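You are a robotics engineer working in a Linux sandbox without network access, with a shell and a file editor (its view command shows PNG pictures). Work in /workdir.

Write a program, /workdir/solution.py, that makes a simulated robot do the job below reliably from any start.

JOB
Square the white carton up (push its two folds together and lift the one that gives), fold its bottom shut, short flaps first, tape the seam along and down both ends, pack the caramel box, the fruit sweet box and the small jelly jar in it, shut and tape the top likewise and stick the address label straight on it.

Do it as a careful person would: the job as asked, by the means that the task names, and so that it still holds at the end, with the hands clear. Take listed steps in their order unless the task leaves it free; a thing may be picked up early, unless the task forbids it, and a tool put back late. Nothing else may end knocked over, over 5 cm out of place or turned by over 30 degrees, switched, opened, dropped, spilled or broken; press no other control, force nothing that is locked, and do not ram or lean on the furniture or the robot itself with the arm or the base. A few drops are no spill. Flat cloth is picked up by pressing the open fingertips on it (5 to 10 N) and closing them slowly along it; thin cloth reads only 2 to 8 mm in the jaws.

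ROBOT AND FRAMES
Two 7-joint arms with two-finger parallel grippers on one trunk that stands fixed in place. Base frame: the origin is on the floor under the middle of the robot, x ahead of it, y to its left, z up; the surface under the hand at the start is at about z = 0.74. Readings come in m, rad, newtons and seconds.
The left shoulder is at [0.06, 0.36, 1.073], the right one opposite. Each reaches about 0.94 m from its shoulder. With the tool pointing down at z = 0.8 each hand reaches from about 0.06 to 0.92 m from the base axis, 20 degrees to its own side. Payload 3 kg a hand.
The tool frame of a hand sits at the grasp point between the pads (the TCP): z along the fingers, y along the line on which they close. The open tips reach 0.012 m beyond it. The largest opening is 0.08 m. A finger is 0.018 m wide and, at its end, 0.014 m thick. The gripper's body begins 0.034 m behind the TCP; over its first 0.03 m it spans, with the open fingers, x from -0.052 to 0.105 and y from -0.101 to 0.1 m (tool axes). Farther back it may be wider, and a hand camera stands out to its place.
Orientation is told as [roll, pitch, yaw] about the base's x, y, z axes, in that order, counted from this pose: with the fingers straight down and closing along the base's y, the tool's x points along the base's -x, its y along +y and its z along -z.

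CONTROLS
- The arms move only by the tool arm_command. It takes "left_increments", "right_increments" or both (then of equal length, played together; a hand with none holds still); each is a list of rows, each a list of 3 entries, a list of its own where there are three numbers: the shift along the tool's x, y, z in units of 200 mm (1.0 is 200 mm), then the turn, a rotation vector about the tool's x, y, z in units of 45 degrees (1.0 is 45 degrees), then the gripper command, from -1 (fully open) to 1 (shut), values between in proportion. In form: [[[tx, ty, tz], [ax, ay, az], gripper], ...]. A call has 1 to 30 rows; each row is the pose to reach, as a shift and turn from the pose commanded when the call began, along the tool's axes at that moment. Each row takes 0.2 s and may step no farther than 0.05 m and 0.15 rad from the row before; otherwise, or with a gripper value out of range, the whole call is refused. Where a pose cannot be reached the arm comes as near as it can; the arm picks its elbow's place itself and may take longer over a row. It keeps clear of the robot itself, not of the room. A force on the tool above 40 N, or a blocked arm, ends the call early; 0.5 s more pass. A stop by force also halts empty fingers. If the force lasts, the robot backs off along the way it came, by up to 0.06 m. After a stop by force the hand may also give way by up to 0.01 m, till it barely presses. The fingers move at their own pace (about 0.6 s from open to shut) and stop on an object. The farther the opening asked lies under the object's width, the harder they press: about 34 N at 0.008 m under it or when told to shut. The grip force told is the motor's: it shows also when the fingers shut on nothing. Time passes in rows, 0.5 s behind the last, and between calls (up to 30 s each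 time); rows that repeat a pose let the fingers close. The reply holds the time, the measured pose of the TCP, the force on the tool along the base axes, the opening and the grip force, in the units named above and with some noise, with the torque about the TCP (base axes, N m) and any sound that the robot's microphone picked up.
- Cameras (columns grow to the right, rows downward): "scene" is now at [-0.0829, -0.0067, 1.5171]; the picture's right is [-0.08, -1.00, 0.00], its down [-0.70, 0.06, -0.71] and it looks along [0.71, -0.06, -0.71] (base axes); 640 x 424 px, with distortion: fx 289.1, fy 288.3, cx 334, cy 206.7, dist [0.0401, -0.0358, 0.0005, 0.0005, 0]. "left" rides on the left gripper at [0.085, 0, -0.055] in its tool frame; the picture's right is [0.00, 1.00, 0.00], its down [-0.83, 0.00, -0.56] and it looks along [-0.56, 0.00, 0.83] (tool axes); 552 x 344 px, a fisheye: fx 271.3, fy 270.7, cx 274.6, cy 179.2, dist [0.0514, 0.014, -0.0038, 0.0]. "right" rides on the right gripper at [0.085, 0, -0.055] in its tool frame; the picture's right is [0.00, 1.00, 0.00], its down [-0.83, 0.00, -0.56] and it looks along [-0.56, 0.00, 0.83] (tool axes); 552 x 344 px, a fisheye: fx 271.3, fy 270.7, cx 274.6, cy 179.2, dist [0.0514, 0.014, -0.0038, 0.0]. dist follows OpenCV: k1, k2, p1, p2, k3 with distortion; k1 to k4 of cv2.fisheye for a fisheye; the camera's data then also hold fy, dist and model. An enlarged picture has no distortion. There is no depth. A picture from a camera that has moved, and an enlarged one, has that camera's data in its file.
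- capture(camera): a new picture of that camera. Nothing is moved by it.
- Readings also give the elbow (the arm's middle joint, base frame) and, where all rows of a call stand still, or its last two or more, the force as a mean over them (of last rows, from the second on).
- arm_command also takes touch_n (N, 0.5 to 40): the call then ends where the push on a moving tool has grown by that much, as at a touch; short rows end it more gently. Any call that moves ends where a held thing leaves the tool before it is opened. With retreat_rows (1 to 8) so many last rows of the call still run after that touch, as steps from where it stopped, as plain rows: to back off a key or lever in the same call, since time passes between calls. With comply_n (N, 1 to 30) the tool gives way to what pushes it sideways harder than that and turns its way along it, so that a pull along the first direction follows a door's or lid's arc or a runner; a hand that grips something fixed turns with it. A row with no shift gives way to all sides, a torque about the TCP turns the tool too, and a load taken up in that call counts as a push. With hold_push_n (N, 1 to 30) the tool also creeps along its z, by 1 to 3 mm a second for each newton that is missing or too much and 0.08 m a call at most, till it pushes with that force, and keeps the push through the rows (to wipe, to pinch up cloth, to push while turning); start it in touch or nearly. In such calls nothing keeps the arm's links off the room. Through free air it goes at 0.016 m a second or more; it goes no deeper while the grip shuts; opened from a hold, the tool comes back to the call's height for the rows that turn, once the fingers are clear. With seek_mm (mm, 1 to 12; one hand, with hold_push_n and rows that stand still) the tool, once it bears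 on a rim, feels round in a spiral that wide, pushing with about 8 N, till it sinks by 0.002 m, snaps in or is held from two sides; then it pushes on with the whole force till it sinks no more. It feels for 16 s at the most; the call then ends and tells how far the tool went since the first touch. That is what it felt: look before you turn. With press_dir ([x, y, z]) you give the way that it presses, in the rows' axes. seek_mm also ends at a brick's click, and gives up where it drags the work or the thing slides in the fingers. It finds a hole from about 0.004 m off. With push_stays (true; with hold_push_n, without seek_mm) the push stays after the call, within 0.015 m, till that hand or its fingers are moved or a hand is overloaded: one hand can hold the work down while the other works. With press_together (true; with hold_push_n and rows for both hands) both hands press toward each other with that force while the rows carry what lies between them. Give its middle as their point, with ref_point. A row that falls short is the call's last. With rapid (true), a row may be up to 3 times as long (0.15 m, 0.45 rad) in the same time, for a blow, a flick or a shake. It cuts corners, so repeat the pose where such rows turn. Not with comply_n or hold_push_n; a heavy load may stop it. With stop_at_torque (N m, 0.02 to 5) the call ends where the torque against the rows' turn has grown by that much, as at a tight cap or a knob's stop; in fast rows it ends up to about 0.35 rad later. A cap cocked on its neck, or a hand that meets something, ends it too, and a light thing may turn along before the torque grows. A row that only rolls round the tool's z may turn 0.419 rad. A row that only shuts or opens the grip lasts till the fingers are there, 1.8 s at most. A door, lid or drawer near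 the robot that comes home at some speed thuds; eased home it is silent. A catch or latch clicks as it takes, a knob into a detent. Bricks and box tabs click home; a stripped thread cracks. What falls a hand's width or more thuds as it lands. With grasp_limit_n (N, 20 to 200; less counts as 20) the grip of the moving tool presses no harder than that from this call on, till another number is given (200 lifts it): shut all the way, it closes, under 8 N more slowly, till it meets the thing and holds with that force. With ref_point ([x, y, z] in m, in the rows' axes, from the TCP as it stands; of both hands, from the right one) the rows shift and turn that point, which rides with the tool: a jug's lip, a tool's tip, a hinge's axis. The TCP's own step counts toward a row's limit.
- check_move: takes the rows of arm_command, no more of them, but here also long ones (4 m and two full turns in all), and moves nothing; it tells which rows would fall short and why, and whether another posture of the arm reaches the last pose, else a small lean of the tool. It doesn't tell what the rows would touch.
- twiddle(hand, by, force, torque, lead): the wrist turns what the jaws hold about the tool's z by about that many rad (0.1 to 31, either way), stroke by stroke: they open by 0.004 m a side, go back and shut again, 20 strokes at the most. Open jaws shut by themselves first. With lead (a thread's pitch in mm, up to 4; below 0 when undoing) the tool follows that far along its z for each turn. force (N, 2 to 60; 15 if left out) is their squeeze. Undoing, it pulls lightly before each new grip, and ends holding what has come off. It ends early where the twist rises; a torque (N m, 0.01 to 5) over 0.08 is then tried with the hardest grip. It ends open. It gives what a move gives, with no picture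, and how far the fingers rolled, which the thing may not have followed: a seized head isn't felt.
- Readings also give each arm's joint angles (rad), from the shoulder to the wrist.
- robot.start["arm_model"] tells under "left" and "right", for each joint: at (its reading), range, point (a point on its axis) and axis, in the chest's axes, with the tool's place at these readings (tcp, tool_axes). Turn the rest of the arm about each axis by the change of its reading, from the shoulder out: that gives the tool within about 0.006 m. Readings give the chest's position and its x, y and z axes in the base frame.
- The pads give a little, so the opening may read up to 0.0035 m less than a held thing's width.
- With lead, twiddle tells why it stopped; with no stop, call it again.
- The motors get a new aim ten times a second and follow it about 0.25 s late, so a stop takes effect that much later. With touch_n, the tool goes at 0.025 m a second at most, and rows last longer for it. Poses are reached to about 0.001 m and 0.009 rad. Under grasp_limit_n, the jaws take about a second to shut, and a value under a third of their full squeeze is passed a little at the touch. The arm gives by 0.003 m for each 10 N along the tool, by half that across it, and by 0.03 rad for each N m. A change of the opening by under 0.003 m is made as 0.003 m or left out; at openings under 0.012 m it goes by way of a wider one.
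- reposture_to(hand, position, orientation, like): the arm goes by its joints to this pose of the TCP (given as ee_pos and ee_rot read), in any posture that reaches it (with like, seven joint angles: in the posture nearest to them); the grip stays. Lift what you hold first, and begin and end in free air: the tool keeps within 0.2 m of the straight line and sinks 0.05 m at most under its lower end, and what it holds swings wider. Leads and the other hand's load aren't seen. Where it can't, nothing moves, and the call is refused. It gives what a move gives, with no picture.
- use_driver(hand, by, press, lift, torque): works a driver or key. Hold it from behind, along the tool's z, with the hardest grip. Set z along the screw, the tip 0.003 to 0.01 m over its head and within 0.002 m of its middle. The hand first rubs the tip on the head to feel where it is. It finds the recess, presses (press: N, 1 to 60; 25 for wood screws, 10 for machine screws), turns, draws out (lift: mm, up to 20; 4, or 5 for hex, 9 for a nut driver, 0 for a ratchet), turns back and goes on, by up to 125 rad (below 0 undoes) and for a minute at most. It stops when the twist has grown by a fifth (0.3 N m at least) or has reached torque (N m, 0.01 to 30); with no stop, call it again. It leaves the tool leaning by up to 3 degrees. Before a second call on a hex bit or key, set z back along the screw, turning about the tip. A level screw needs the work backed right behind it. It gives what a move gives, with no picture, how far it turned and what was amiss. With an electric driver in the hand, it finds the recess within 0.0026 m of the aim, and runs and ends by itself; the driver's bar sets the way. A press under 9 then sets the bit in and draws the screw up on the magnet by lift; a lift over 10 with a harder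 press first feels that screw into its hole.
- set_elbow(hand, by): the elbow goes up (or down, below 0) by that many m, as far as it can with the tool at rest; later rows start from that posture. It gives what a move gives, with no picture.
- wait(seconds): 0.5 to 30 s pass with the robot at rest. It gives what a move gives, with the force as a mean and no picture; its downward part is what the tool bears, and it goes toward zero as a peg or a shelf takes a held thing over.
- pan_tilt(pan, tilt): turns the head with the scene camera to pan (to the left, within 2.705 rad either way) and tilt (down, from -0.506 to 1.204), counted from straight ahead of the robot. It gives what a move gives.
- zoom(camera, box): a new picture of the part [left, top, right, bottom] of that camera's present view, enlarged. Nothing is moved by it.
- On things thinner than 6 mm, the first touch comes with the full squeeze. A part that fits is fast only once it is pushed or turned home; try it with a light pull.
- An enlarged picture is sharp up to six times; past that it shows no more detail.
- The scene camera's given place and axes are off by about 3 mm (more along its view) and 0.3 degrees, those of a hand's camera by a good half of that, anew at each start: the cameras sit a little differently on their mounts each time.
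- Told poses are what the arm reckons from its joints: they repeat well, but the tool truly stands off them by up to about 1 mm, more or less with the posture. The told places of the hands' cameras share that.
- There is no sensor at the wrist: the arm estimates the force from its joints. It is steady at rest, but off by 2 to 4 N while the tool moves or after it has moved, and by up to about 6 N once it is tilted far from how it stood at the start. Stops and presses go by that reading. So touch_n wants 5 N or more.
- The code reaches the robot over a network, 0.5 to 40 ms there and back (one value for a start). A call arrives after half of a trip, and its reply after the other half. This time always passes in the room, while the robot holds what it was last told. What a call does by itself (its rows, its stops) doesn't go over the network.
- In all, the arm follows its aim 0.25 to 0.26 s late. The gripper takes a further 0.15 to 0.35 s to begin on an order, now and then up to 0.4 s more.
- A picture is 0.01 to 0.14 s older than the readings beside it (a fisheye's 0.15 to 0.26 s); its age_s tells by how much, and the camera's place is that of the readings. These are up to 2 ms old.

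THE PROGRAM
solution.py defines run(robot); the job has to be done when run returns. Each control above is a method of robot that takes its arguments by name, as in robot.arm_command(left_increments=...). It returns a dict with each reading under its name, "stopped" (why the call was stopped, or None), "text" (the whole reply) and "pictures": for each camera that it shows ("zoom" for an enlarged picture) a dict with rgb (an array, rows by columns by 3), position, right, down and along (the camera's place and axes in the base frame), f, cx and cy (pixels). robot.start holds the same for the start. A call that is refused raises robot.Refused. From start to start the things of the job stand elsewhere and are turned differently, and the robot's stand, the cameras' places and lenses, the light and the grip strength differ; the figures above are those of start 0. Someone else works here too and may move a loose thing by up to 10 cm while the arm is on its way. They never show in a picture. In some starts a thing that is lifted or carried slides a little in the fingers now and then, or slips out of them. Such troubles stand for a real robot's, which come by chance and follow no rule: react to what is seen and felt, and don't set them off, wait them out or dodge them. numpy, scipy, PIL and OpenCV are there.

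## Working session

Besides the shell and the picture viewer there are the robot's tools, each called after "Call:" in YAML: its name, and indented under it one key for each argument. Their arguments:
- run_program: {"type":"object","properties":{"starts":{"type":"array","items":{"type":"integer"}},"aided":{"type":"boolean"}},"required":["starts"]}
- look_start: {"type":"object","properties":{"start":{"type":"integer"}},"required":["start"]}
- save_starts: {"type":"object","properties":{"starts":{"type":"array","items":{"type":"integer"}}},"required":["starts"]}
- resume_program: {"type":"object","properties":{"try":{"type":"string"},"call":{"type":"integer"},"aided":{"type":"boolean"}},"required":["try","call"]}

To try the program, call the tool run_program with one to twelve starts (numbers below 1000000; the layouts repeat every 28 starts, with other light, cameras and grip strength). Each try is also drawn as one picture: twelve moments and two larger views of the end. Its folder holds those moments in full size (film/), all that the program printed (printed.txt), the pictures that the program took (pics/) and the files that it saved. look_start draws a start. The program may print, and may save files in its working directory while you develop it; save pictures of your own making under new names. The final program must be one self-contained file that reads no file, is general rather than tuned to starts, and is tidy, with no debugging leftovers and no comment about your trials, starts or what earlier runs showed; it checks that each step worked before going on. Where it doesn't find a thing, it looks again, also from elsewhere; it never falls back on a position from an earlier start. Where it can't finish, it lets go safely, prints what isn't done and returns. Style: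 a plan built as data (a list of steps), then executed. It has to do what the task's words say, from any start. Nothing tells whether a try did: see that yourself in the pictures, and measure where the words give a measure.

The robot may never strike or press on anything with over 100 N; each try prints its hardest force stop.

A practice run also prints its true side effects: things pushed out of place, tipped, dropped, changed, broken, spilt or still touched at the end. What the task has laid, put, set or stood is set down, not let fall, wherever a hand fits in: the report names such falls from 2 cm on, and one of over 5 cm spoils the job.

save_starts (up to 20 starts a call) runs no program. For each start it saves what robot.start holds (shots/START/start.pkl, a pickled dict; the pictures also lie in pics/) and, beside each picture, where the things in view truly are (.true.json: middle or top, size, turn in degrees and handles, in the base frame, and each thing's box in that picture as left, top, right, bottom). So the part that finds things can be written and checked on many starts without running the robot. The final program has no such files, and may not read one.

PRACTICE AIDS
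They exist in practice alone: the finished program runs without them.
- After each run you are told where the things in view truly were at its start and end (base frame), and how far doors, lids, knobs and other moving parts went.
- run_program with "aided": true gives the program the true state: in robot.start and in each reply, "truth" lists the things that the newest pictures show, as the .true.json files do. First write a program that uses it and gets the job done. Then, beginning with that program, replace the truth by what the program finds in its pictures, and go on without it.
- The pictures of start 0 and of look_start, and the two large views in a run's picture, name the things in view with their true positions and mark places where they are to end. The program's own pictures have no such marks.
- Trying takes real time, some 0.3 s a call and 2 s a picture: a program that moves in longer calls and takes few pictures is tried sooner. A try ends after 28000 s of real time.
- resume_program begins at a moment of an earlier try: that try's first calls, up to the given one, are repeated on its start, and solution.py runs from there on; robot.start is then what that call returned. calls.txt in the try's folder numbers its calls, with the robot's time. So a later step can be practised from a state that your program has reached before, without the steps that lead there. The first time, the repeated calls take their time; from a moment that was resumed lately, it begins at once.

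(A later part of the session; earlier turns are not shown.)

Call:
run_program:
  starts: [1049,1056,1057,1058,1059,1060,1061,1062,1063,1064,1065,1066]

```text
start 1049: the program ran to its end; ended at 1198 s after 554 calls; force stops 0; side effects: none; picture: runs/116_start1049/film.png
truly, at the start (base frame, m): white carton middle [0.695, 0.074, 0.742], turned -89.0 degrees; caramel box middle [0.851, 0.274, 0.757], turned -22.0 degrees; white carton inside top [0.648, 0.074, 0.828], turned -89.0 degrees; fruit sweet box middle [0.661, 0.276, 0.755], turned -18.0 degrees; small jelly jar middle [0.881, 0.178, 0.769], turned 83.0 degrees; address label middle [0.622, -0.432, 0.815], turned -89.0 degrees; white carton back bottom flap middle [0.601, -0.097, 0.752], turned to 0.0 degrees (shut 90.0, open 0.0); white carton back wall middle [0.697, -0.096, 0.752], turned to 178.0 degrees (shut 90.0, open 0.0); white carton front bottom flap middle [0.598, 0.073, 0.742], turned to 0.0 degrees (shut 90.0, open 0.0); white carton left bottom flap middle [0.602, 0.108, 0.749], turned to 0.0 degrees (shut 90.0, open 0.0); white carton back top flap middle [0.794, -0.094, 0.752], turned to 0.0 degrees (shut 90.0, open 0.0); red tape gun middle [0.734, -0.3, 0.769], turned 1.0 degrees; white carton left wall middle [0.694, 0.109, 0.749], turned to 2.0 degrees (shut 90.0, open 0.0); label feeder middle [0.648, -0.431, 0.777], turned -89.0 degrees; white carton front top flap middle [0.791, 0.076, 0.742], turned to 0.0 degrees (shut 90.0, open 0.0); white carton left top flap middle [0.787, 0.111, 0.749], turned to 0.0 degrees (shut 90.0, open 0.0)
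truly, at the end (base frame, m): white carton middle [0.685, 0.139, 0.795], turned -55.0 degrees; white carton inside top [0.614, 0.089, 0.748], turned -55.0 degrees; small jelly jar middle [0.58, 0.042, 0.775], turned -61.0 degrees; address label middle [0.647, 0.102, 0.85], turned -145.0 degrees
truly, parts that move: white carton back bottom flap turns from 90 (shut) to 0 (open) degrees: 0 at the start, -2.8 to 90.5 on the way, 90 at the end; white carton back wall turns from 90 (shut) to 0 (open) degrees: 178 at the start, 45 to 178 on the way, 90.6 at the end; white carton front bottom flap turns from 90 (shut) to 0 (open) degrees: 0 at the start, 0 to 90.6 on the way, 90 at the end; white carton left bottom flap turns from 90 (shut) to 0 (open) degrees: 0 at the start, 0 to 155.8 on the way, 89.7 at the end; white carton back top flap turns from 90 (shut) to 0 (open) degrees: 0 at the start, 0 to 90.6 on the way, 90.5 at the end; white carton left wall turns from 90 (shut) to 0 (open) degrees: 2 at the start, 2 to 135 on the way, 89.4 at the end; white carton front top flap turns from 90 (shut) to 0 (open) degrees: 0 at the start, -0.2 to 90.5 on the way, 90.5 at the end; white carton left top flap turns from 90 (shut) to 0 (open) degrees: 0 at the start, 0 to 154.8 on the way, 94.6 at the end
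The parcel is packed, taped and labelled.

start 1056: the program ran to its end; ended at 1168 s after 530 calls; force stops 0; side effects: none; picture: runs/116_start1056/film.png
truly, at the start (base frame, m): white carton middle [0.556, -0.059, 0.742], turned -78.0 degrees; caramel box middle [0.693, 0.192, 0.757], turned 68.0 degrees; white carton inside top [0.51, -0.068, 0.828], turned -78.0 degrees; fruit sweet box middle [0.559, 0.241, 0.755], turned 117.0 degrees; small jelly jar middle [0.862, 0.005, 0.769], turned 155.0 degrees; address label middle [0.476, -0.594, 0.815], turned -94.0 degrees; white carton back bottom flap middle [0.496, -0.244, 0.752], turned to 0.0 degrees (shut 90.0, open 0.0); white carton back wall middle [0.59, -0.225, 0.752], turned to 178.0 degrees (shut 90.0, open 0.0); white carton left top flap middle [0.64, -0.006, 0.749], turned to 0.0 degrees (shut 90.0, open 0.0); white carton back top flap middle [0.685, -0.206, 0.752], turned to 0.0 degrees (shut 90.0, open 0.0); white carton front top flap middle [0.651, -0.039, 0.742], turned to 0.0 degrees (shut 90.0, open 0.0); white carton left wall middle [0.549, -0.024, 0.749], turned to 2.0 degrees (shut 90.0, open 0.0); label feeder middle [0.502, -0.596, 0.777], turned -94.0 degrees; red tape gun middle [0.759, -0.453, 0.769], turned -1.0 degrees; white carton left bottom flap middle [0.459, -0.043, 0.749], turned to 0.0 degrees (shut 90.0, open 0.0); white carton front bottom flap middle [0.462, -0.078, 0.742], turned to 0.0 degrees (shut 90.0, open 0.0)
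truly, at the end (base frame, m): white carton middle [0.646, 0.078, 0.795], turned -59.0 degrees; white carton inside top [0.571, 0.033, 0.748], turned -59.0 degrees; address label middle [0.612, 0.055, 0.85], turned 30.0 degrees; label feeder middle [0.502, -0.596, 0.777], turned -94.0 degrees
truly, parts that move: white carton back bottom flap turns from 90 (shut) to 0 (open) degrees: 0 at the start, -2.7 to 90.6 on the way, 90 at the end; white carton back wall turns from 90 (shut) to 0 (open) degrees: 178 at the start, 45 to 178 on the way, 90.9 at the end; white carton left top flap turns from 90 (shut) to 0 (open) degrees: 0 at the start, 0 to 154.8 on the way, 94.6 at the end; white carton back top flap turns from 90 (shut) to 0 (open) degrees: 0 at the start, 0 to 90.5 on the way, 90.4 at the end; white carton front top flap turns from 90 (shut) to 0 (open) degrees: 0 at the start, 0 to 90.5 on the way, 90.5 at the end; white carton left wall turns from 90 (shut) to 0 (open) degrees: 2 at the start, 2 to 135 on the way, 89.1 at the end; white carton left bottom flap turns from 90 (shut) to 0 (open) degrees: 0 at the start, 0 to 154.5 on the way, 89.7 at the end; white carton front bottom flap turns from 90 (shut) to 0 (open) degrees: 0 at the start, 0 to 90.5 on the way, 90 at the end
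The parcel is packed, taped and labelled.

start 1057: the program ran to its end; ended at 1464 s after 669 calls; force stops 1, the hardest at 40 N; side effects: none; picture: runs/116_start1057/film.png
truly, at the start (base frame, m): white carton middle [0.651, 0.255, 0.742], turned -82.0 degrees; caramel box middle [0.534, 0.572, 0.757], turned -90.0 degrees; white carton inside top [0.604, 0.248, 0.828], turned -82.0 degrees; fruit sweet box middle [0.62, 0.538, 0.755], turned -88.0 degrees; small jelly jar middle [0.79, 0.567, 0.769], turned -44.0 degrees; address label middle [0.646, -0.256, 0.815], turned -82.0 degrees; white carton back wall middle [0.676, 0.087, 0.752], turned to 178.0 degrees (shut 90.0, open 0.0); white carton right bottom flap middle [0.589, 0.039, 0.745], turned to -0.0 degrees (shut 90.0, open 0.0); white carton back bottom flap middle [0.58, 0.073, 0.752], turned to 0.0 degrees (shut 90.0, open 0.0); red tape gun middle [0.739, -0.111, 0.769], turned 8.0 degrees; white carton back top flap middle [0.771, 0.101, 0.752], turned to 0.0 degrees (shut 90.0, open 0.0); label feeder middle [0.672, -0.253, 0.777], turned -82.0 degrees; white carton front bottom flap middle [0.555, 0.241, 0.742], turned to 0.0 degrees (shut 90.0, open 0.0); white carton left bottom flap middle [0.554, 0.276, 0.749], turned to 0.0 degrees (shut 90.0, open 0.0); white carton left wall middle [0.645, 0.29, 0.749], turned to 2.0 degrees (shut 90.0, open 0.0); white carton front top flap middle [0.746, 0.269, 0.742], turned to 0.0 degrees (shut 90.0, open 0.0)
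truly, at the end (base frame, m): white carton middle [0.671, 0.283, 0.795], turned -60.0 degrees; white carton inside top [0.596, 0.24, 0.748], turned -60.0 degrees; address label middle [0.63, 0.261, 0.85], turned -151.0 degrees
truly, parts that move: white carton back wall turns from 90 (shut) to 0 (open) degrees: 178 at the start, 45 to 178 on the way, 90.1 at the end; white carton right bottom flap turns from 90 (shut) to 0 (open) degrees: -0 at the start, -0 to 152.8 on the way, 89.7 at the end; white carton back bottom flap turns from 90 (shut) to 0 (open) degrees: 0 at the start, -2.8 to 90.7 on the way, 90 at the end; white carton back top flap turns from 90 (shut) to 0 (open) degrees: 0 at the start, 0 to 90.4 on the way, 90.3 at the end; white carton front bottom flap turns from 90 (shut) to 0 (open) degrees: 0 at the start, 0 to 90.7 on the way, 90 at the end; white carton left bottom flap turns from 90 (shut) to 0 (open) degrees: 0 at the start, 0 to 158.7 on the way, 89.7 at the end; white carton left wall turns from 90 (shut) to 0 (open) degrees: 2 at the start, 2 to 135 on the way, 89.9 at the end; white carton front top flap turns from 90 (shut) to 0 (open) degrees: 0 at the start, -0.1 to 90.4 on the way, 90.3 at the end
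The parcel is packed, taped and labelled.

start 1058: the program ran to its end; ended at 1206 s after 545 calls; force stops 0; side effects: none; picture: runs/116_start1058/film.png
truly, at the start (base frame, m): caramel box middle [0.629, 0.378, 0.757], turned -150.0 degrees; white carton inside top [0.628, 0.041, 0.828], turned -99.0 degrees; fruit sweet box middle [0.908, 0.172, 0.755], turned 103.0 degrees; small jelly jar middle [0.789, 0.225, 0.769], turned 2.0 degrees; address label middle [0.52, -0.453, 0.815], turned -99.0 degrees; white carton left bottom flap middle [0.588, 0.083, 0.749], turned to 0.0 degrees (shut 90.0, open 0.0); white carton front bottom flap middle [0.579, 0.049, 0.742], turned to 0.0 degrees (shut 90.0, open 0.0); white carton back wall middle [0.649, -0.134, 0.752], turned to 178.0 degrees (shut 90.0, open 0.0); white carton back bottom flap middle [0.554, -0.119, 0.752], turned to 0.0 degrees (shut 90.0, open 0.0); white carton left wall middle [0.68, 0.069, 0.749], turned to 2.0 degrees (shut 90.0, open 0.0); red tape gun middle [0.652, -0.341, 0.769], turned -9.0 degrees; white carton back top flap middle [0.744, -0.148, 0.752], turned to 0.0 degrees (shut 90.0, open 0.0); label feeder middle [0.546, -0.457, 0.777], turned -99.0 degrees; white carton left top flap middle [0.771, 0.055, 0.749], turned to 0.0 degrees (shut 90.0, open 0.0); white carton front top flap middle [0.77, 0.02, 0.742], turned to 0.0 degrees (shut 90.0, open 0.0)
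truly, at the end (base frame, m): white carton middle [0.66, 0.113, 0.795], turned -59.0 degrees; white carton inside top [0.586, 0.068, 0.748], turned -59.0 degrees; fruit sweet box middle [0.552, 0.089, 0.762], turned -150.0 degrees; small jelly jar middle [0.551, 0.029, 0.774], turned -116.0 degrees; address label middle [0.619, 0.088, 0.85], turned -150.0 degrees
truly, parts that move: white carton left bottom flap turns from 90 (shut) to 0 (open) degrees: 0 at the start, 0 to 156.8 on the way, 89.7 at the end; white carton front bottom flap turns from 90 (shut) to 0 (open) degrees: 0 at the start, 0 to 90.6 on the way, 90 at the end; white carton back wall turns from 90 (shut) to 0 (open) degrees: 178 at the start, 45 to 178 on the way, 89.8 at the end; white carton back bottom flap turns from 90 (shut) to 0 (open) degrees: 0 at the start, -2.9 to 90.6 on the way, 90 at the end; white carton left wall turns from 90 (shut) to 0 (open) degrees: 2 at the start, 2 to 135 on the way, 90.2 at the end; white carton back top flap turns from 90 (shut) to 0 (open) degrees: 0 at the start, 0 to 90.6 on the way, 90.5 at the end; white carton left top flap turns from 90 (shut) to 0 (open) degrees: 0 at the start, 0 to 155.6 on the way, 95 at the end; white carton front top flap turns from 90 (shut) to 0 (open) degrees: 0 at the start, -0.1 to 90.5 on the way, 90.5 at the end
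The parcel is packed, taped and labelled.

start 1059: the program ran to its end; ended at 1166 s after 528 calls; force stops 0; side effects: none; picture: runs/116_start1059/film.png
truly, at the start (base frame, m): white carton middle [0.632, 0.153, 0.742], turned -80.0 degrees; caramel box middle [0.644, 0.352, 0.757], turned -37.0 degrees; white carton inside top [0.586, 0.144, 0.828], turned -80.0 degrees; fruit sweet box middle [0.562, 0.468, 0.755], turned 99.0 degrees; small jelly jar middle [0.737, 0.413, 0.769], turned -138.0 degrees; address label middle [0.741, -0.358, 0.815], turned -100.0 degrees; white carton left bottom flap middle [0.535, 0.171, 0.749], turned to 0.0 degrees (shut 90.0, open 0.0); white carton left wall middle [0.626, 0.187, 0.749], turned to 2.0 degrees (shut 90.0, open 0.0); white carton front bottom flap middle [0.538, 0.135, 0.742], turned to 0.0 degrees (shut 90.0, open 0.0); white carton back bottom flap middle [0.569, -0.032, 0.752], turned to 0.0 degrees (shut 90.0, open 0.0); white carton left top flap middle [0.717, 0.204, 0.749], turned to 0.0 degrees (shut 90.0, open 0.0); white carton front top flap middle [0.727, 0.17, 0.742], turned to 0.0 degrees (shut 90.0, open 0.0); white carton back wall middle [0.663, -0.014, 0.752], turned to 178.0 degrees (shut 90.0, open 0.0)
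truly, at the end (base frame, m): white carton middle [0.689, 0.139, 0.795], turned -58.0 degrees; white carton inside top [0.615, 0.094, 0.748], turned -58.0 degrees; address label middle [0.651, 0.113, 0.85], turned -149.0 degrees
truly, parts that move: white carton left bottom flap turns from 90 (shut) to 0 (open) degrees: 0 at the start, 0 to 158.7 on the way, 89.7 at the end; white carton left wall turns from 90 (shut) to 0 (open) degrees: 2 at the start, 2 to 135 on the way, 89 at the end; white carton front bottom flap turns from 90 (shut) to 0 (open) degrees: 0 at the start, 0 to 90.6 on the way, 90 at the end; white carton back bottom flap turns from 90 (shut) to 0 (open) degrees: 0 at the start, -2.9 to 90.5 on the way, 90 at the end; white carton left top flap turns from 90 (shut) to 0 (open) degrees: 0 at the start, 0 to 156.2 on the way, 95.4 at the end; white carton front top flap turns from 90 (shut) to 0 (open) degrees: 0 at the start, 0 to 90.5 on the way, 90.5 at the end; white carton back wall turns from 90 (shut) to 0 (open) degrees: 178 at the start, 45 to 178 on the way, 91 at the end; white carton back top flap turns from 90 (shut) to 0 (open) degrees: 0 at the start, -0.1 to 90.7 on the way, 90.5 at the end
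The parcel is packed, taped and labelled.

start 1060: the program ran to its end; ended at 1243 s after 574 calls; force stops 1, the hardest at 40 N; side effects: none; picture: runs/116_start1060/film.png
truly, at the start (base frame, m): white carton middle [0.676, -0.129, 0.742], turned -102.0 degrees; caramel box middle [0.649, 0.202, 0.757], turned 103.0 degrees; white carton inside top [0.63, -0.119, 0.828], turned -102.0 degrees; fruit sweet box middle [0.656, 0.066, 0.755], turned -148.0 degrees; small jelly jar middle [0.912, 0.112, 0.769], turned 172.0 degrees; address label middle [0.49, -0.605, 0.815], turned -102.0 degrees; white carton back bottom flap middle [0.546, -0.274, 0.752], turned to 0.0 degrees (shut 90.0, open 0.0); white carton back wall middle [0.64, -0.295, 0.752], turned to 178.0 degrees (shut 90.0, open 0.0); white carton front bottom flap middle [0.582, -0.108, 0.742], turned to 0.0 degrees (shut 90.0, open 0.0); red tape gun middle [0.628, -0.502, 0.769], turned -12.0 degrees; white carton back top flap middle [0.734, -0.316, 0.752], turned to 0.0 degrees (shut 90.0, open 0.0); white carton left bottom flap middle [0.593, -0.075, 0.749], turned to 0.0 degrees (shut 90.0, open 0.0); label feeder middle [0.515, -0.611, 0.777], turned -102.0 degrees; white carton left wall middle [0.684, -0.095, 0.749], turned to 2.0 degrees (shut 90.0, open 0.0)
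truly, at the end (base frame, m): white carton middle [0.699, 0.079, 0.795], turned -60.0 degrees; address label middle [0.669, 0.053, 0.85], turned 29.0 degrees; label feeder middle [0.515, -0.611, 0.777], turned -102.0 degrees
truly, parts that move: white carton back bottom flap turns from 90 (shut) to 0 (open) degrees: 0 at the start, -2.7 to 90.6 on the way, 90 at the end; white carton back wall turns from 90 (shut) to 0 (open) degrees: 178 at the start, 45 to 178 on the way, 90.6 at the end; white carton front bottom flap turns from 90 (shut) to 0 (open) degrees: 0 at the start, 0 to 90.6 on the way, 90 at the end; white carton back top flap turns from 90 (shut) to 0 (open) degrees: 0 at the start, -0.2 to 90.6 on the way, 90.5 at the end; white carton left bottom flap turns from 90 (shut) to 0 (open) degrees: 0 at the start, 0 to 159.1 on the way, 89.7 at the end; white carton left wall turns from 90 (shut) to 0 (open) degrees: 2 at the start, 2 to 135 on the way, 89.4 at the end; white carton left top flap turns from 90 (shut) to 0 (open) degrees: 0 at the start, 0 to 156.5 on the way, 95.7 at the end; white carton front top flap turns from 90 (shut) to 0 (open) degrees: 0 at the start, -0.2 to 90.6 on the way, 90.5 at the end
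The parcel is packed, taped and labelled.

start 1061: the program ran to its end; ended at 1141 s after 522 calls; force stops 0; side effects: none; picture: runs/116_start1061/film.png
truly, at the start (base frame, m): white carton middle [0.641, 0.153, 0.742], turned -83.0 degrees; caramel box middle [0.528, 0.506, 0.757], turned -60.0 degrees; white carton inside top [0.595, 0.147, 0.828], turned -83.0 degrees; fruit sweet box middle [0.626, 0.457, 0.755], turned 102.0 degrees; small jelly jar middle [0.58, 0.313, 0.769], turned -85.0 degrees; address label middle [0.675, -0.4, 0.815], turned -71.0 degrees; white carton back wall middle [0.661, -0.016, 0.752], turned to 178.0 degrees (shut 90.0, open 0.0); red tape gun middle [0.746, -0.197, 0.769], turned -2.0 degrees; white carton right bottom flap middle [0.574, -0.062, 0.745], turned to -0.0 degrees (shut 90.0, open 0.0); white carton back bottom flap middle [0.566, -0.027, 0.752], turned to 0.0 degrees (shut 90.0, open 0.0); white carton back top flap middle [0.757, -0.005, 0.752], turned to 0.0 degrees (shut 90.0, open 0.0); white carton left bottom flap middle [0.546, 0.177, 0.749], turned to 0.0 degrees (shut 90.0, open 0.0); white carton front bottom flap middle [0.546, 0.142, 0.742], turned to 0.0 degrees (shut 90.0, open 0.0); label feeder middle [0.7, -0.391, 0.777], turned -71.0 degrees; white carton left wall middle [0.637, 0.188, 0.749], turned to 2.0 degrees (shut 90.0, open 0.0); white carton front top flap middle [0.737, 0.164, 0.742], turned to 0.0 degrees (shut 90.0, open 0.0)
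truly, at the end (base frame, m): white carton middle [0.676, 0.151, 0.795], turned -51.0 degrees; white carton inside top [0.608, 0.097, 0.748], turned -51.0 degrees; address label middle [0.642, 0.121, 0.85], turned 39.0 degrees
truly, parts that move: white carton back wall turns from 90 (shut) to 0 (open) degrees: 178 at the start, 45 to 178 on the way, 91 at the end; white carton right bottom flap turns from 90 (shut) to 0 (open) degrees: -0 at the start, -0 to 152.1 on the way, 89.7 at the end; white carton back bottom flap turns from 90 (shut) to 0 (open) degrees: 0 at the start, -2.8 to 90.5 on the way, 90 at the end; white carton back top flap turns from 90 (shut) to 0 (open) degrees: 0 at the start, 0 to 90.5 on the way, 90.4 at the end; white carton left bottom flap turns from 90 (shut) to 0 (open) degrees: 0 at the start, 0 to 159.7 on the way, 89.7 at the end; white carton front bottom flap turns from 90 (shut) to 0 (open) degrees: 0 at the start, 0 to 90.6 on the way, 90 at the end; white carton left wall turns from 90 (shut) to 0 (open) degrees: 2 at the start, 2 to 135 on the way, 89 at the end; white carton front top flap turns from 90 (shut) to 0 (open) degrees: 0 at the start, 0 to 90.5 on the way, 90.4 at the end
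The parcel is packed, taped and labelled.

start 1062: the program ran to its end; ended at 1395 s after 663 calls; force stops 0; side effects: none; picture: runs/116_start1062/film.png
truly, at the start (base frame, m): caramel box middle [0.519, 0.415, 0.757], turned -163.0 degrees; white carton inside top [0.646, 0.171, 0.828], turned -78.0 degrees; fruit sweet box middle [0.821, 0.492, 0.755], turned 20.0 degrees; small jelly jar middle [0.844, 0.395, 0.769], turned -72.0 degrees; address label middle [0.722, -0.329, 0.815], turned -78.0 degrees; white carton back bottom flap middle [0.634, -0.006, 0.752], turned to 0.0 degrees (shut 90.0, open 0.0); white carton right bottom flap middle [0.646, -0.039, 0.745], turned to -0.0 degrees (shut 90.0, open 0.0); white carton left bottom flap middle [0.594, 0.195, 0.749], turned to 0.0 degrees (shut 90.0, open 0.0); white carton back wall middle [0.728, 0.015, 0.752], turned to 178.0 degrees (shut 90.0, open 0.0); white carton front bottom flap middle [0.598, 0.16, 0.742], turned to 0.0 degrees (shut 90.0, open 0.0); white carton left wall middle [0.684, 0.215, 0.749], turned to 2.0 degrees (shut 90.0, open 0.0); label feeder middle [0.748, -0.324, 0.777], turned -78.0 degrees; red tape gun middle [0.805, -0.178, 0.769], turned 12.0 degrees
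truly, at the end (base frame, m): white carton middle [0.687, 0.193, 0.795], turned -53.0 degrees; white carton inside top [0.618, 0.141, 0.748], turned -53.0 degrees; address label middle [0.649, 0.16, 0.85], turned -143.0 degrees
truly, parts that move: white carton back bottom flap turns from 90 (shut) to 0 (open) degrees: 0 at the start, -2.7 to 90.6 on the way, 90 at the end; white carton right bottom flap turns from 90 (shut) to 0 (open) degrees: -0 at the start, -0 to 154.8 on the way, 89.7 at the end; white carton left bottom flap turns from 90 (shut) to 0 (open) degrees: 0 at the start, 0 to 157.8 on the way, 89.7 at the end; white carton back wall turns from 90 (shut) to 0 (open) degrees: 178 at the start, 45 to 178 on the way, 90.4 at the end; white carton front bottom flap turns from 90 (shut) to 0 (open) degrees: 0 at the start, 0 to 90.6 on the way, 90 at the end; white carton left wall turns from 90 (shut) to 0 (open) degrees: 2 at the start, 2 to 135 on the way, 89.6 at the end; white carton left top flap turns from 90 (shut) to 0 (open) degrees: 0 at the start, 0 to 140.3 on the way, 90.4 at the end; white carton front top flap turns from 90 (shut) to 0 (open) degrees: 0 at the start, -0.1 to 90.4 on the way, 90.3 at the end
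Attempt 1 to fold the long top flaps failed: the long flaps catch on the short ones.
The parcel is packed, taped and labelled.

start 1063: the program ran to its end; ended at 1145 s after 520 calls; force stops 0; side effects: none; picture: runs/116_start1063/film.png
truly, at the start (base frame, m): white carton middle [0.688, 0.115, 0.742], turned -84.0 degrees; caramel box middle [0.682, 0.344, 0.757], turned 35.0 degrees; white carton inside top [0.641, 0.11, 0.828], turned -84.0 degrees; fruit sweet box middle [0.816, 0.421, 0.755], turned -140.0 degrees; small jelly jar middle [0.811, 0.294, 0.769], turned 107.0 degrees; address label middle [0.633, -0.445, 0.815], turned -75.0 degrees; white carton back bottom flap middle [0.611, -0.064, 0.752], turned to 0.0 degrees (shut 90.0, open 0.0); white carton right bottom flap middle [0.618, -0.099, 0.745], turned to -0.0 degrees (shut 90.0, open 0.0); white carton back wall middle [0.706, -0.053, 0.752], turned to 178.0 degrees (shut 90.0, open 0.0); red tape gun middle [0.749, -0.25, 0.769], turned -11.0 degrees; white carton back top flap middle [0.802, -0.043, 0.752], turned to 0.0 degrees (shut 90.0, open 0.0); white carton front bottom flap middle [0.592, 0.105, 0.742], turned to 0.0 degrees (shut 90.0, open 0.0); white carton left bottom flap middle [0.592, 0.14, 0.749], turned to 0.0 degrees (shut 90.0, open 0.0); white carton left wall middle [0.684, 0.15, 0.749], turned to 2.0 degrees (shut 90.0, open 0.0); label feeder middle [0.658, -0.438, 0.777], turned -75.0 degrees; white carton front top flap middle [0.783, 0.126, 0.742], turned to 0.0 degrees (shut 90.0, open 0.0)
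truly, at the end (base frame, m): white carton middle [0.737, 0.16, 0.795], turned -55.0 degrees; white carton inside top [0.666, 0.11, 0.748], turned -55.0 degrees; address label middle [0.706, 0.128, 0.85], turned -145.0 degrees
truly, parts that move: white carton back bottom flap turns from 90 (shut) to 0 (open) degrees: 0 at the start, -2.9 to 90.3 on the way, 90 at the end; white carton right bottom flap turns from 90 (shut) to 0 (open) degrees: -0 at the start, -0 to 152 on the way, 89.7 at the end; white carton back wall turns from 90 (shut) to 0 (open) degrees: 178 at the start, 45 to 178 on the way, 92.3 at the end; white carton back top flap turns from 90 (shut) to 0 (open) degrees: 0 at the start, -1 to 90.4 on the way, 90.4 at the end; white carton front bottom flap turns from 90 (shut) to 0 (open) degrees: 0 at the start, 0 to 90.5 on the way, 90 at the end; white carton left bottom flap turns from 90 (shut) to 0 (open) degrees: 0 at the start, 0 to 161.2 on the way, 89.7 at the end; white carton left wall turns from 90 (shut) to 0 (open) degrees: 2 at the start, 2 to 135 on the way, 87.7 at the end; white carton front top flap turns from 90 (shut) to 0 (open) degrees: 0 at the start, -0.2 to 90.4 on the way, 90.3 at the end
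The parcel is packed, taped and labelled.

start 1064: the program ran to its end; ended at 1173 s after 556 calls; force stops 0; side effects: none; picture: runs/116_start1064/film.png
truly, at the start (base frame, m): white carton middle [0.647, 0.03, 0.742], turned -77.0 degrees; caramel box middle [0.574, 0.294, 0.757], turned -132.0 degrees; white carton inside top [0.601, 0.019, 0.828], turned -77.0 degrees; fruit sweet box middle [0.681, 0.316, 0.755], turned -108.0 degrees; small jelly jar middle [0.833, 0.338, 0.769], turned -159.0 degrees; address label middle [0.706, -0.485, 0.815], turned -97.0 degrees; white carton back bottom flap middle [0.59, -0.157, 0.752], turned to 0.0 degrees (shut 90.0, open 0.0); white carton back wall middle [0.684, -0.136, 0.752], turned to 178.0 degrees (shut 90.0, open 0.0); red tape gun middle [0.697, -0.328, 0.769], turned 4.0 degrees; white carton back top flap middle [0.778, -0.115, 0.752], turned to 0.0 degrees (shut 90.0, open 0.0); white carton front bottom flap middle [0.553, 0.009, 0.742], turned to 0.0 degrees (shut 90.0, open 0.0); white carton left bottom flap middle [0.549, 0.044, 0.749], turned to 0.0 degrees (shut 90.0, open 0.0); white carton left wall middle [0.639, 0.064, 0.749], turned to 2.0 degrees (shut 90.0, open 0.0); label feeder middle [0.732, -0.488, 0.777], turned -97.0 degrees
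truly, at the end (base frame, m): white carton middle [0.655, 0.084, 0.795], turned -57.0 degrees; caramel box middle [0.627, 0.035, 0.763], turned -146.0 degrees; address label middle [0.617, 0.056, 0.85], turned -147.0 degrees
truly, parts that move: white carton back bottom flap turns from 90 (shut) to 0 (open) degrees: 0 at the start, -2.9 to 90.6 on the way, 90 at the end; white carton back wall turns from 90 (shut) to 0 (open) degrees: 178 at the start, 45 to 178 on the way, 90.1 at the end; white carton back top flap turns from 90 (shut) to 0 (open) degrees: 0 at the start, 0 to 90.6 on the way, 90.5 at the end; white carton front bottom flap turns from 90 (shut) to 0 (open) degrees: 0 at the start, 0 to 90.6 on the way, 90 at the end; white carton left bottom flap turns from 90 (shut) to 0 (open) degrees: 0 at the start, 0 to 156.5 on the way, 89.7 at the end; white carton left wall turns from 90 (shut) to 0 (open) degrees: 2 at the start, 2 to 135 on the way, 89.9 at the end; white carton left top flap turns from 90 (shut) to 0 (open) degrees: 0 at the start, 0 to 156 on the way, 95.4 at the end; white carton front top flap turns from 90 (shut) to 0 (open) degrees: 0 at the start, -0.1 to 90.6 on the way, 90.6 at the end
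The parcel is packed, taped and labelled.

start 1065: the program ran to its end; ended at 1373 s after 647 calls; force stops 0; side effects: none; picture: runs/116_start1065/film.png
truly, at the start (base frame, m): white carton middle [0.642, 0.184, 0.742], turned -78.0 degrees; caramel box middle [0.806, 0.354, 0.757], turned -178.0 degrees; white carton inside top [0.596, 0.174, 0.828], turned -78.0 degrees; fruit sweet box middle [0.692, 0.449, 0.755], turned 82.0 degrees; small jelly jar middle [0.497, 0.469, 0.769], turned 136.0 degrees; address label middle [0.671, -0.326, 0.815], turned -78.0 degrees; white carton back bottom flap middle [0.584, -0.002, 0.752], turned to 0.0 degrees (shut 90.0, open 0.0); white carton left bottom flap middle [0.544, 0.199, 0.749], turned to 0.0 degrees (shut 90.0, open 0.0); white carton left wall middle [0.635, 0.218, 0.749], turned to 2.0 degrees (shut 90.0, open 0.0); white carton back wall middle [0.678, 0.018, 0.752], turned to 178.0 degrees (shut 90.0, open 0.0); white carton front bottom flap middle [0.548, 0.164, 0.742], turned to 0.0 degrees (shut 90.0, open 0.0); white carton left top flap middle [0.725, 0.238, 0.749], turned to 0.0 degrees (shut 90.0, open 0.0); red tape gun middle [0.754, -0.175, 0.769], turned 12.0 degrees; white carton back top flap middle [0.772, 0.038, 0.752], turned to 0.0 degrees (shut 90.0, open 0.0); white carton front top flap middle [0.736, 0.204, 0.742], turned to 0.0 degrees (shut 90.0, open 0.0); label feeder middle [0.696, -0.321, 0.777], turned -78.0 degrees
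truly, at the end (base frame, m): white carton middle [0.636, 0.198, 0.795], turned -56.0 degrees; caramel box middle [0.607, 0.147, 0.763], turned -147.0 degrees; white carton inside top [0.564, 0.15, 0.748], turned -56.0 degrees; address label middle [0.602, 0.168, 0.85], turned -147.0 degrees
truly, parts that move: white carton back bottom flap turns from 90 (shut) to 0 (open) degrees: 0 at the start, -2.8 to 90.5 on the way, 90 at the end; white carton left bottom flap turns from 90 (shut) to 0 (open) degrees: 0 at the start, 0 to 163 on the way, 89.7 at the end; white carton left wall turns from 90 (shut) to 0 (open) degrees: 2 at the start, 2 to 135 on the way, 90.3 at the end; white carton back wall turns from 90 (shut) to 0 (open) degrees: 178 at the start, 45 to 178 on the way, 89.7 at the end; white carton front bottom flap turns from 90 (shut) to 0 (open) degrees: 0 at the start, 0 to 90.5 on the way, 90 at the end; white carton left top flap turns from 90 (shut) to 0 (open) degrees: 0 at the start, 0 to 156.6 on the way, 95.5 at the end; white carton back top flap turns from 90 (shut) to 0 (open) degrees: 0 at the start, -0.1 to 90.6 on the way, 90.5 at the end; white carton front top flap turns from 90 (shut) to 0 (open) degrees: 0 at the start, -0.2 to 90.5 on the way, 90.5 at the end
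The parcel is packed, taped and labelled.

start 1066: the program ran to its end; ended at 1365 s after 655 calls; force stops 0; side effects: none; picture: runs/116_start1066/film.png
truly, at the start (base frame, m): white carton middle [0.657, 0.235, 0.742], turned -85.0 degrees; caramel box middle [0.496, 0.497, 0.757], turned 99.0 degrees; white carton inside top [0.61, 0.231, 0.828], turned -85.0 degrees; fruit sweet box middle [0.597, 0.531, 0.755], turned -155.0 degrees; small jelly jar middle [0.59, 0.412, 0.769], turned -170.0 degrees; address label middle [0.622, -0.275, 0.815], turned -85.0 degrees; white carton back bottom flap middle [0.576, 0.057, 0.752], turned to 0.0 degrees (shut 90.0, open 0.0); white carton right bottom flap middle [0.583, 0.023, 0.745], turned to -0.0 degrees (shut 90.0, open 0.0); white carton back wall middle [0.672, 0.066, 0.752], turned to 178.0 degrees (shut 90.0, open 0.0); white carton left bottom flap middle [0.562, 0.262, 0.749], turned to 0.0 degrees (shut 90.0, open 0.0); white carton front bottom flap middle [0.561, 0.227, 0.742], turned to 0.0 degrees (shut 90.0, open 0.0); red tape gun middle [0.724, -0.135, 0.769], turned 5.0 degrees; white carton left wall middle [0.654, 0.27, 0.749], turned to 2.0 degrees (shut 90.0, open 0.0); white carton back top flap middle [0.768, 0.074, 0.752], turned to 0.0 degrees (shut 90.0, open 0.0); label feeder middle [0.648, -0.273, 0.777], turned -85.0 degrees; white carton left top flap middle [0.746, 0.278, 0.749], turned to 0.0 degrees (shut 90.0, open 0.0)
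truly, at the end (base frame, m): white carton middle [0.641, 0.255, 0.795], turned -51.0 degrees; caramel box middle [0.615, 0.205, 0.763], turned -140.0 degrees; white carton inside top [0.574, 0.2, 0.748], turned -51.0 degrees; fruit sweet box middle [0.536, 0.219, 0.762], turned 39.0 degrees; address label middle [0.607, 0.224, 0.85], turned -142.0 degrees
truly, parts that move: white carton back bottom flap turns from 90 (shut) to 0 (open) degrees: 0 at the start, -2.8 to 90.6 on the way, 90 at the end; white carton right bottom flap turns from 90 (shut) to 0 (open) degrees: -0 at the start, -0 to 154.3 on the way, 89.7 at the end; white carton back wall turns from 90 (shut) to 0 (open) degrees: 178 at the start, 45 to 178 on the way, 89.1 at the end; white carton left bottom flap turns from 90 (shut) to 0 (open) degrees: 0 at the start, 0 to 158.7 on the way, 89.7 at the end; white carton front bottom flap turns from 90 (shut) to 0 (open) degrees: 0 at the start, -0.7 to 90.5 on the way, 90 at the end; white carton left wall turns from 90 (shut) to 0 (open) degrees: 2 at the start, 2 to 135 on the way, 90.9 at the end; white carton back top flap turns from 90 (shut) to 0 (open) degrees: 0 at the start, 0 to 90.5 on the way, 90.4 at the end; white carton left top flap turns from 90 (shut) to 0 (open) degrees: 0 at the start, 0 to 156.7 on the way, 95.4 at the end
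The parcel is packed, taped and labelled.
```

```bash
cd /workdir && cmp solution.py dev/solution_116.py && echo same && python3 dev/fv.py 116 1049 1056 1057 1058 1059 1060 && cp view/m.png view/m_116a.png && python3 dev/fv.py 116 1061 1062 1063 1064 1065 1066 && cp view/m.png view/m_116b.png; cat dev/fv.py; wc solution.py
```

```text
same
import sys,glob,json,cv2,numpy as np,os
# fv.py RUN starts... : tape check pictures, packed carton and label of final runs
rows=[]
for s in sys.argv[2:]:
    d='/workdir/runs/%s_start%s'%(sys.argv[1],s)
    P=[(f[:-5],json.load(open(f))) for f in sorted(glob.glob(d+'/pics/*.json'),key=lambda f:(int(os.path.basename(f).split('_')[0]),f)) if 'true' not in f]
    H=[(f,j) for f,j in P if f.endswith(('left','right'))]
    tape=[i for i,(f,j) in enumerate(H) if abs(j['along'][2]+0.694)<0.012 and abs(j['right'][2])<0.02 and j['down'][2]>0.6 and (abs(j['position'][2]-1.09)<0.006 or abs(j['position'][2]-1.006)<0.006)]
    bot=[i for i in tape if H[i][1]['position'][2]>1.05][-2:]; top=[i for i in tape if H[i][1]['position'][2]<1.05][-2:]
    num=lambda f:int(os.path.basename(f).split('_')[0])
    sc=[num(f) for f,j in P if f.endswith('scene')]
    trip=[i for i in range(len(H)-1) if H[i][0].endswith('left') and num(H[i+1][0])==num(H[i][0])+1 and num(H[i][0])+2 in sc and bot and top and bot[-1]<i<top[0]]
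    pairs=[i for i in range(len(H)-1) if H[i][0].endswith('left') and num(H[i+1][0])==num(H[i][0])+1]
    packed=[trip[1]-2] if len(trip)>1 else []
    lab=[i for i in pairs if top and i>top[-1]][:1]
    ims=[]
    for group,n in ((bot,2),(packed,1),(top,2),(lab,1)):
        for k in range(n):
            if k<len(group):
                im=cv2.imread(H[group[k]][0]+'.png'); 
                im=im[::-1,::-1][0:344,106:446] if n==2 else im[::-1,::-1][22:322,126:426]
                im=cv2.resize(im,(230,230),interpolation=cv2.INTER_AREA)
            else: im=np.zeros((230,230,3),np.uint8)
            ims.append(im)
    r=np.hstack(ims); cv2.putText(r,s,(3,16),0,0.55,(0,255,255),2); rows.append(r)
cv2.imwrite('/workdir/view/m.png',np.vstack(rows))
  2459  15421 119507 solution.py
```

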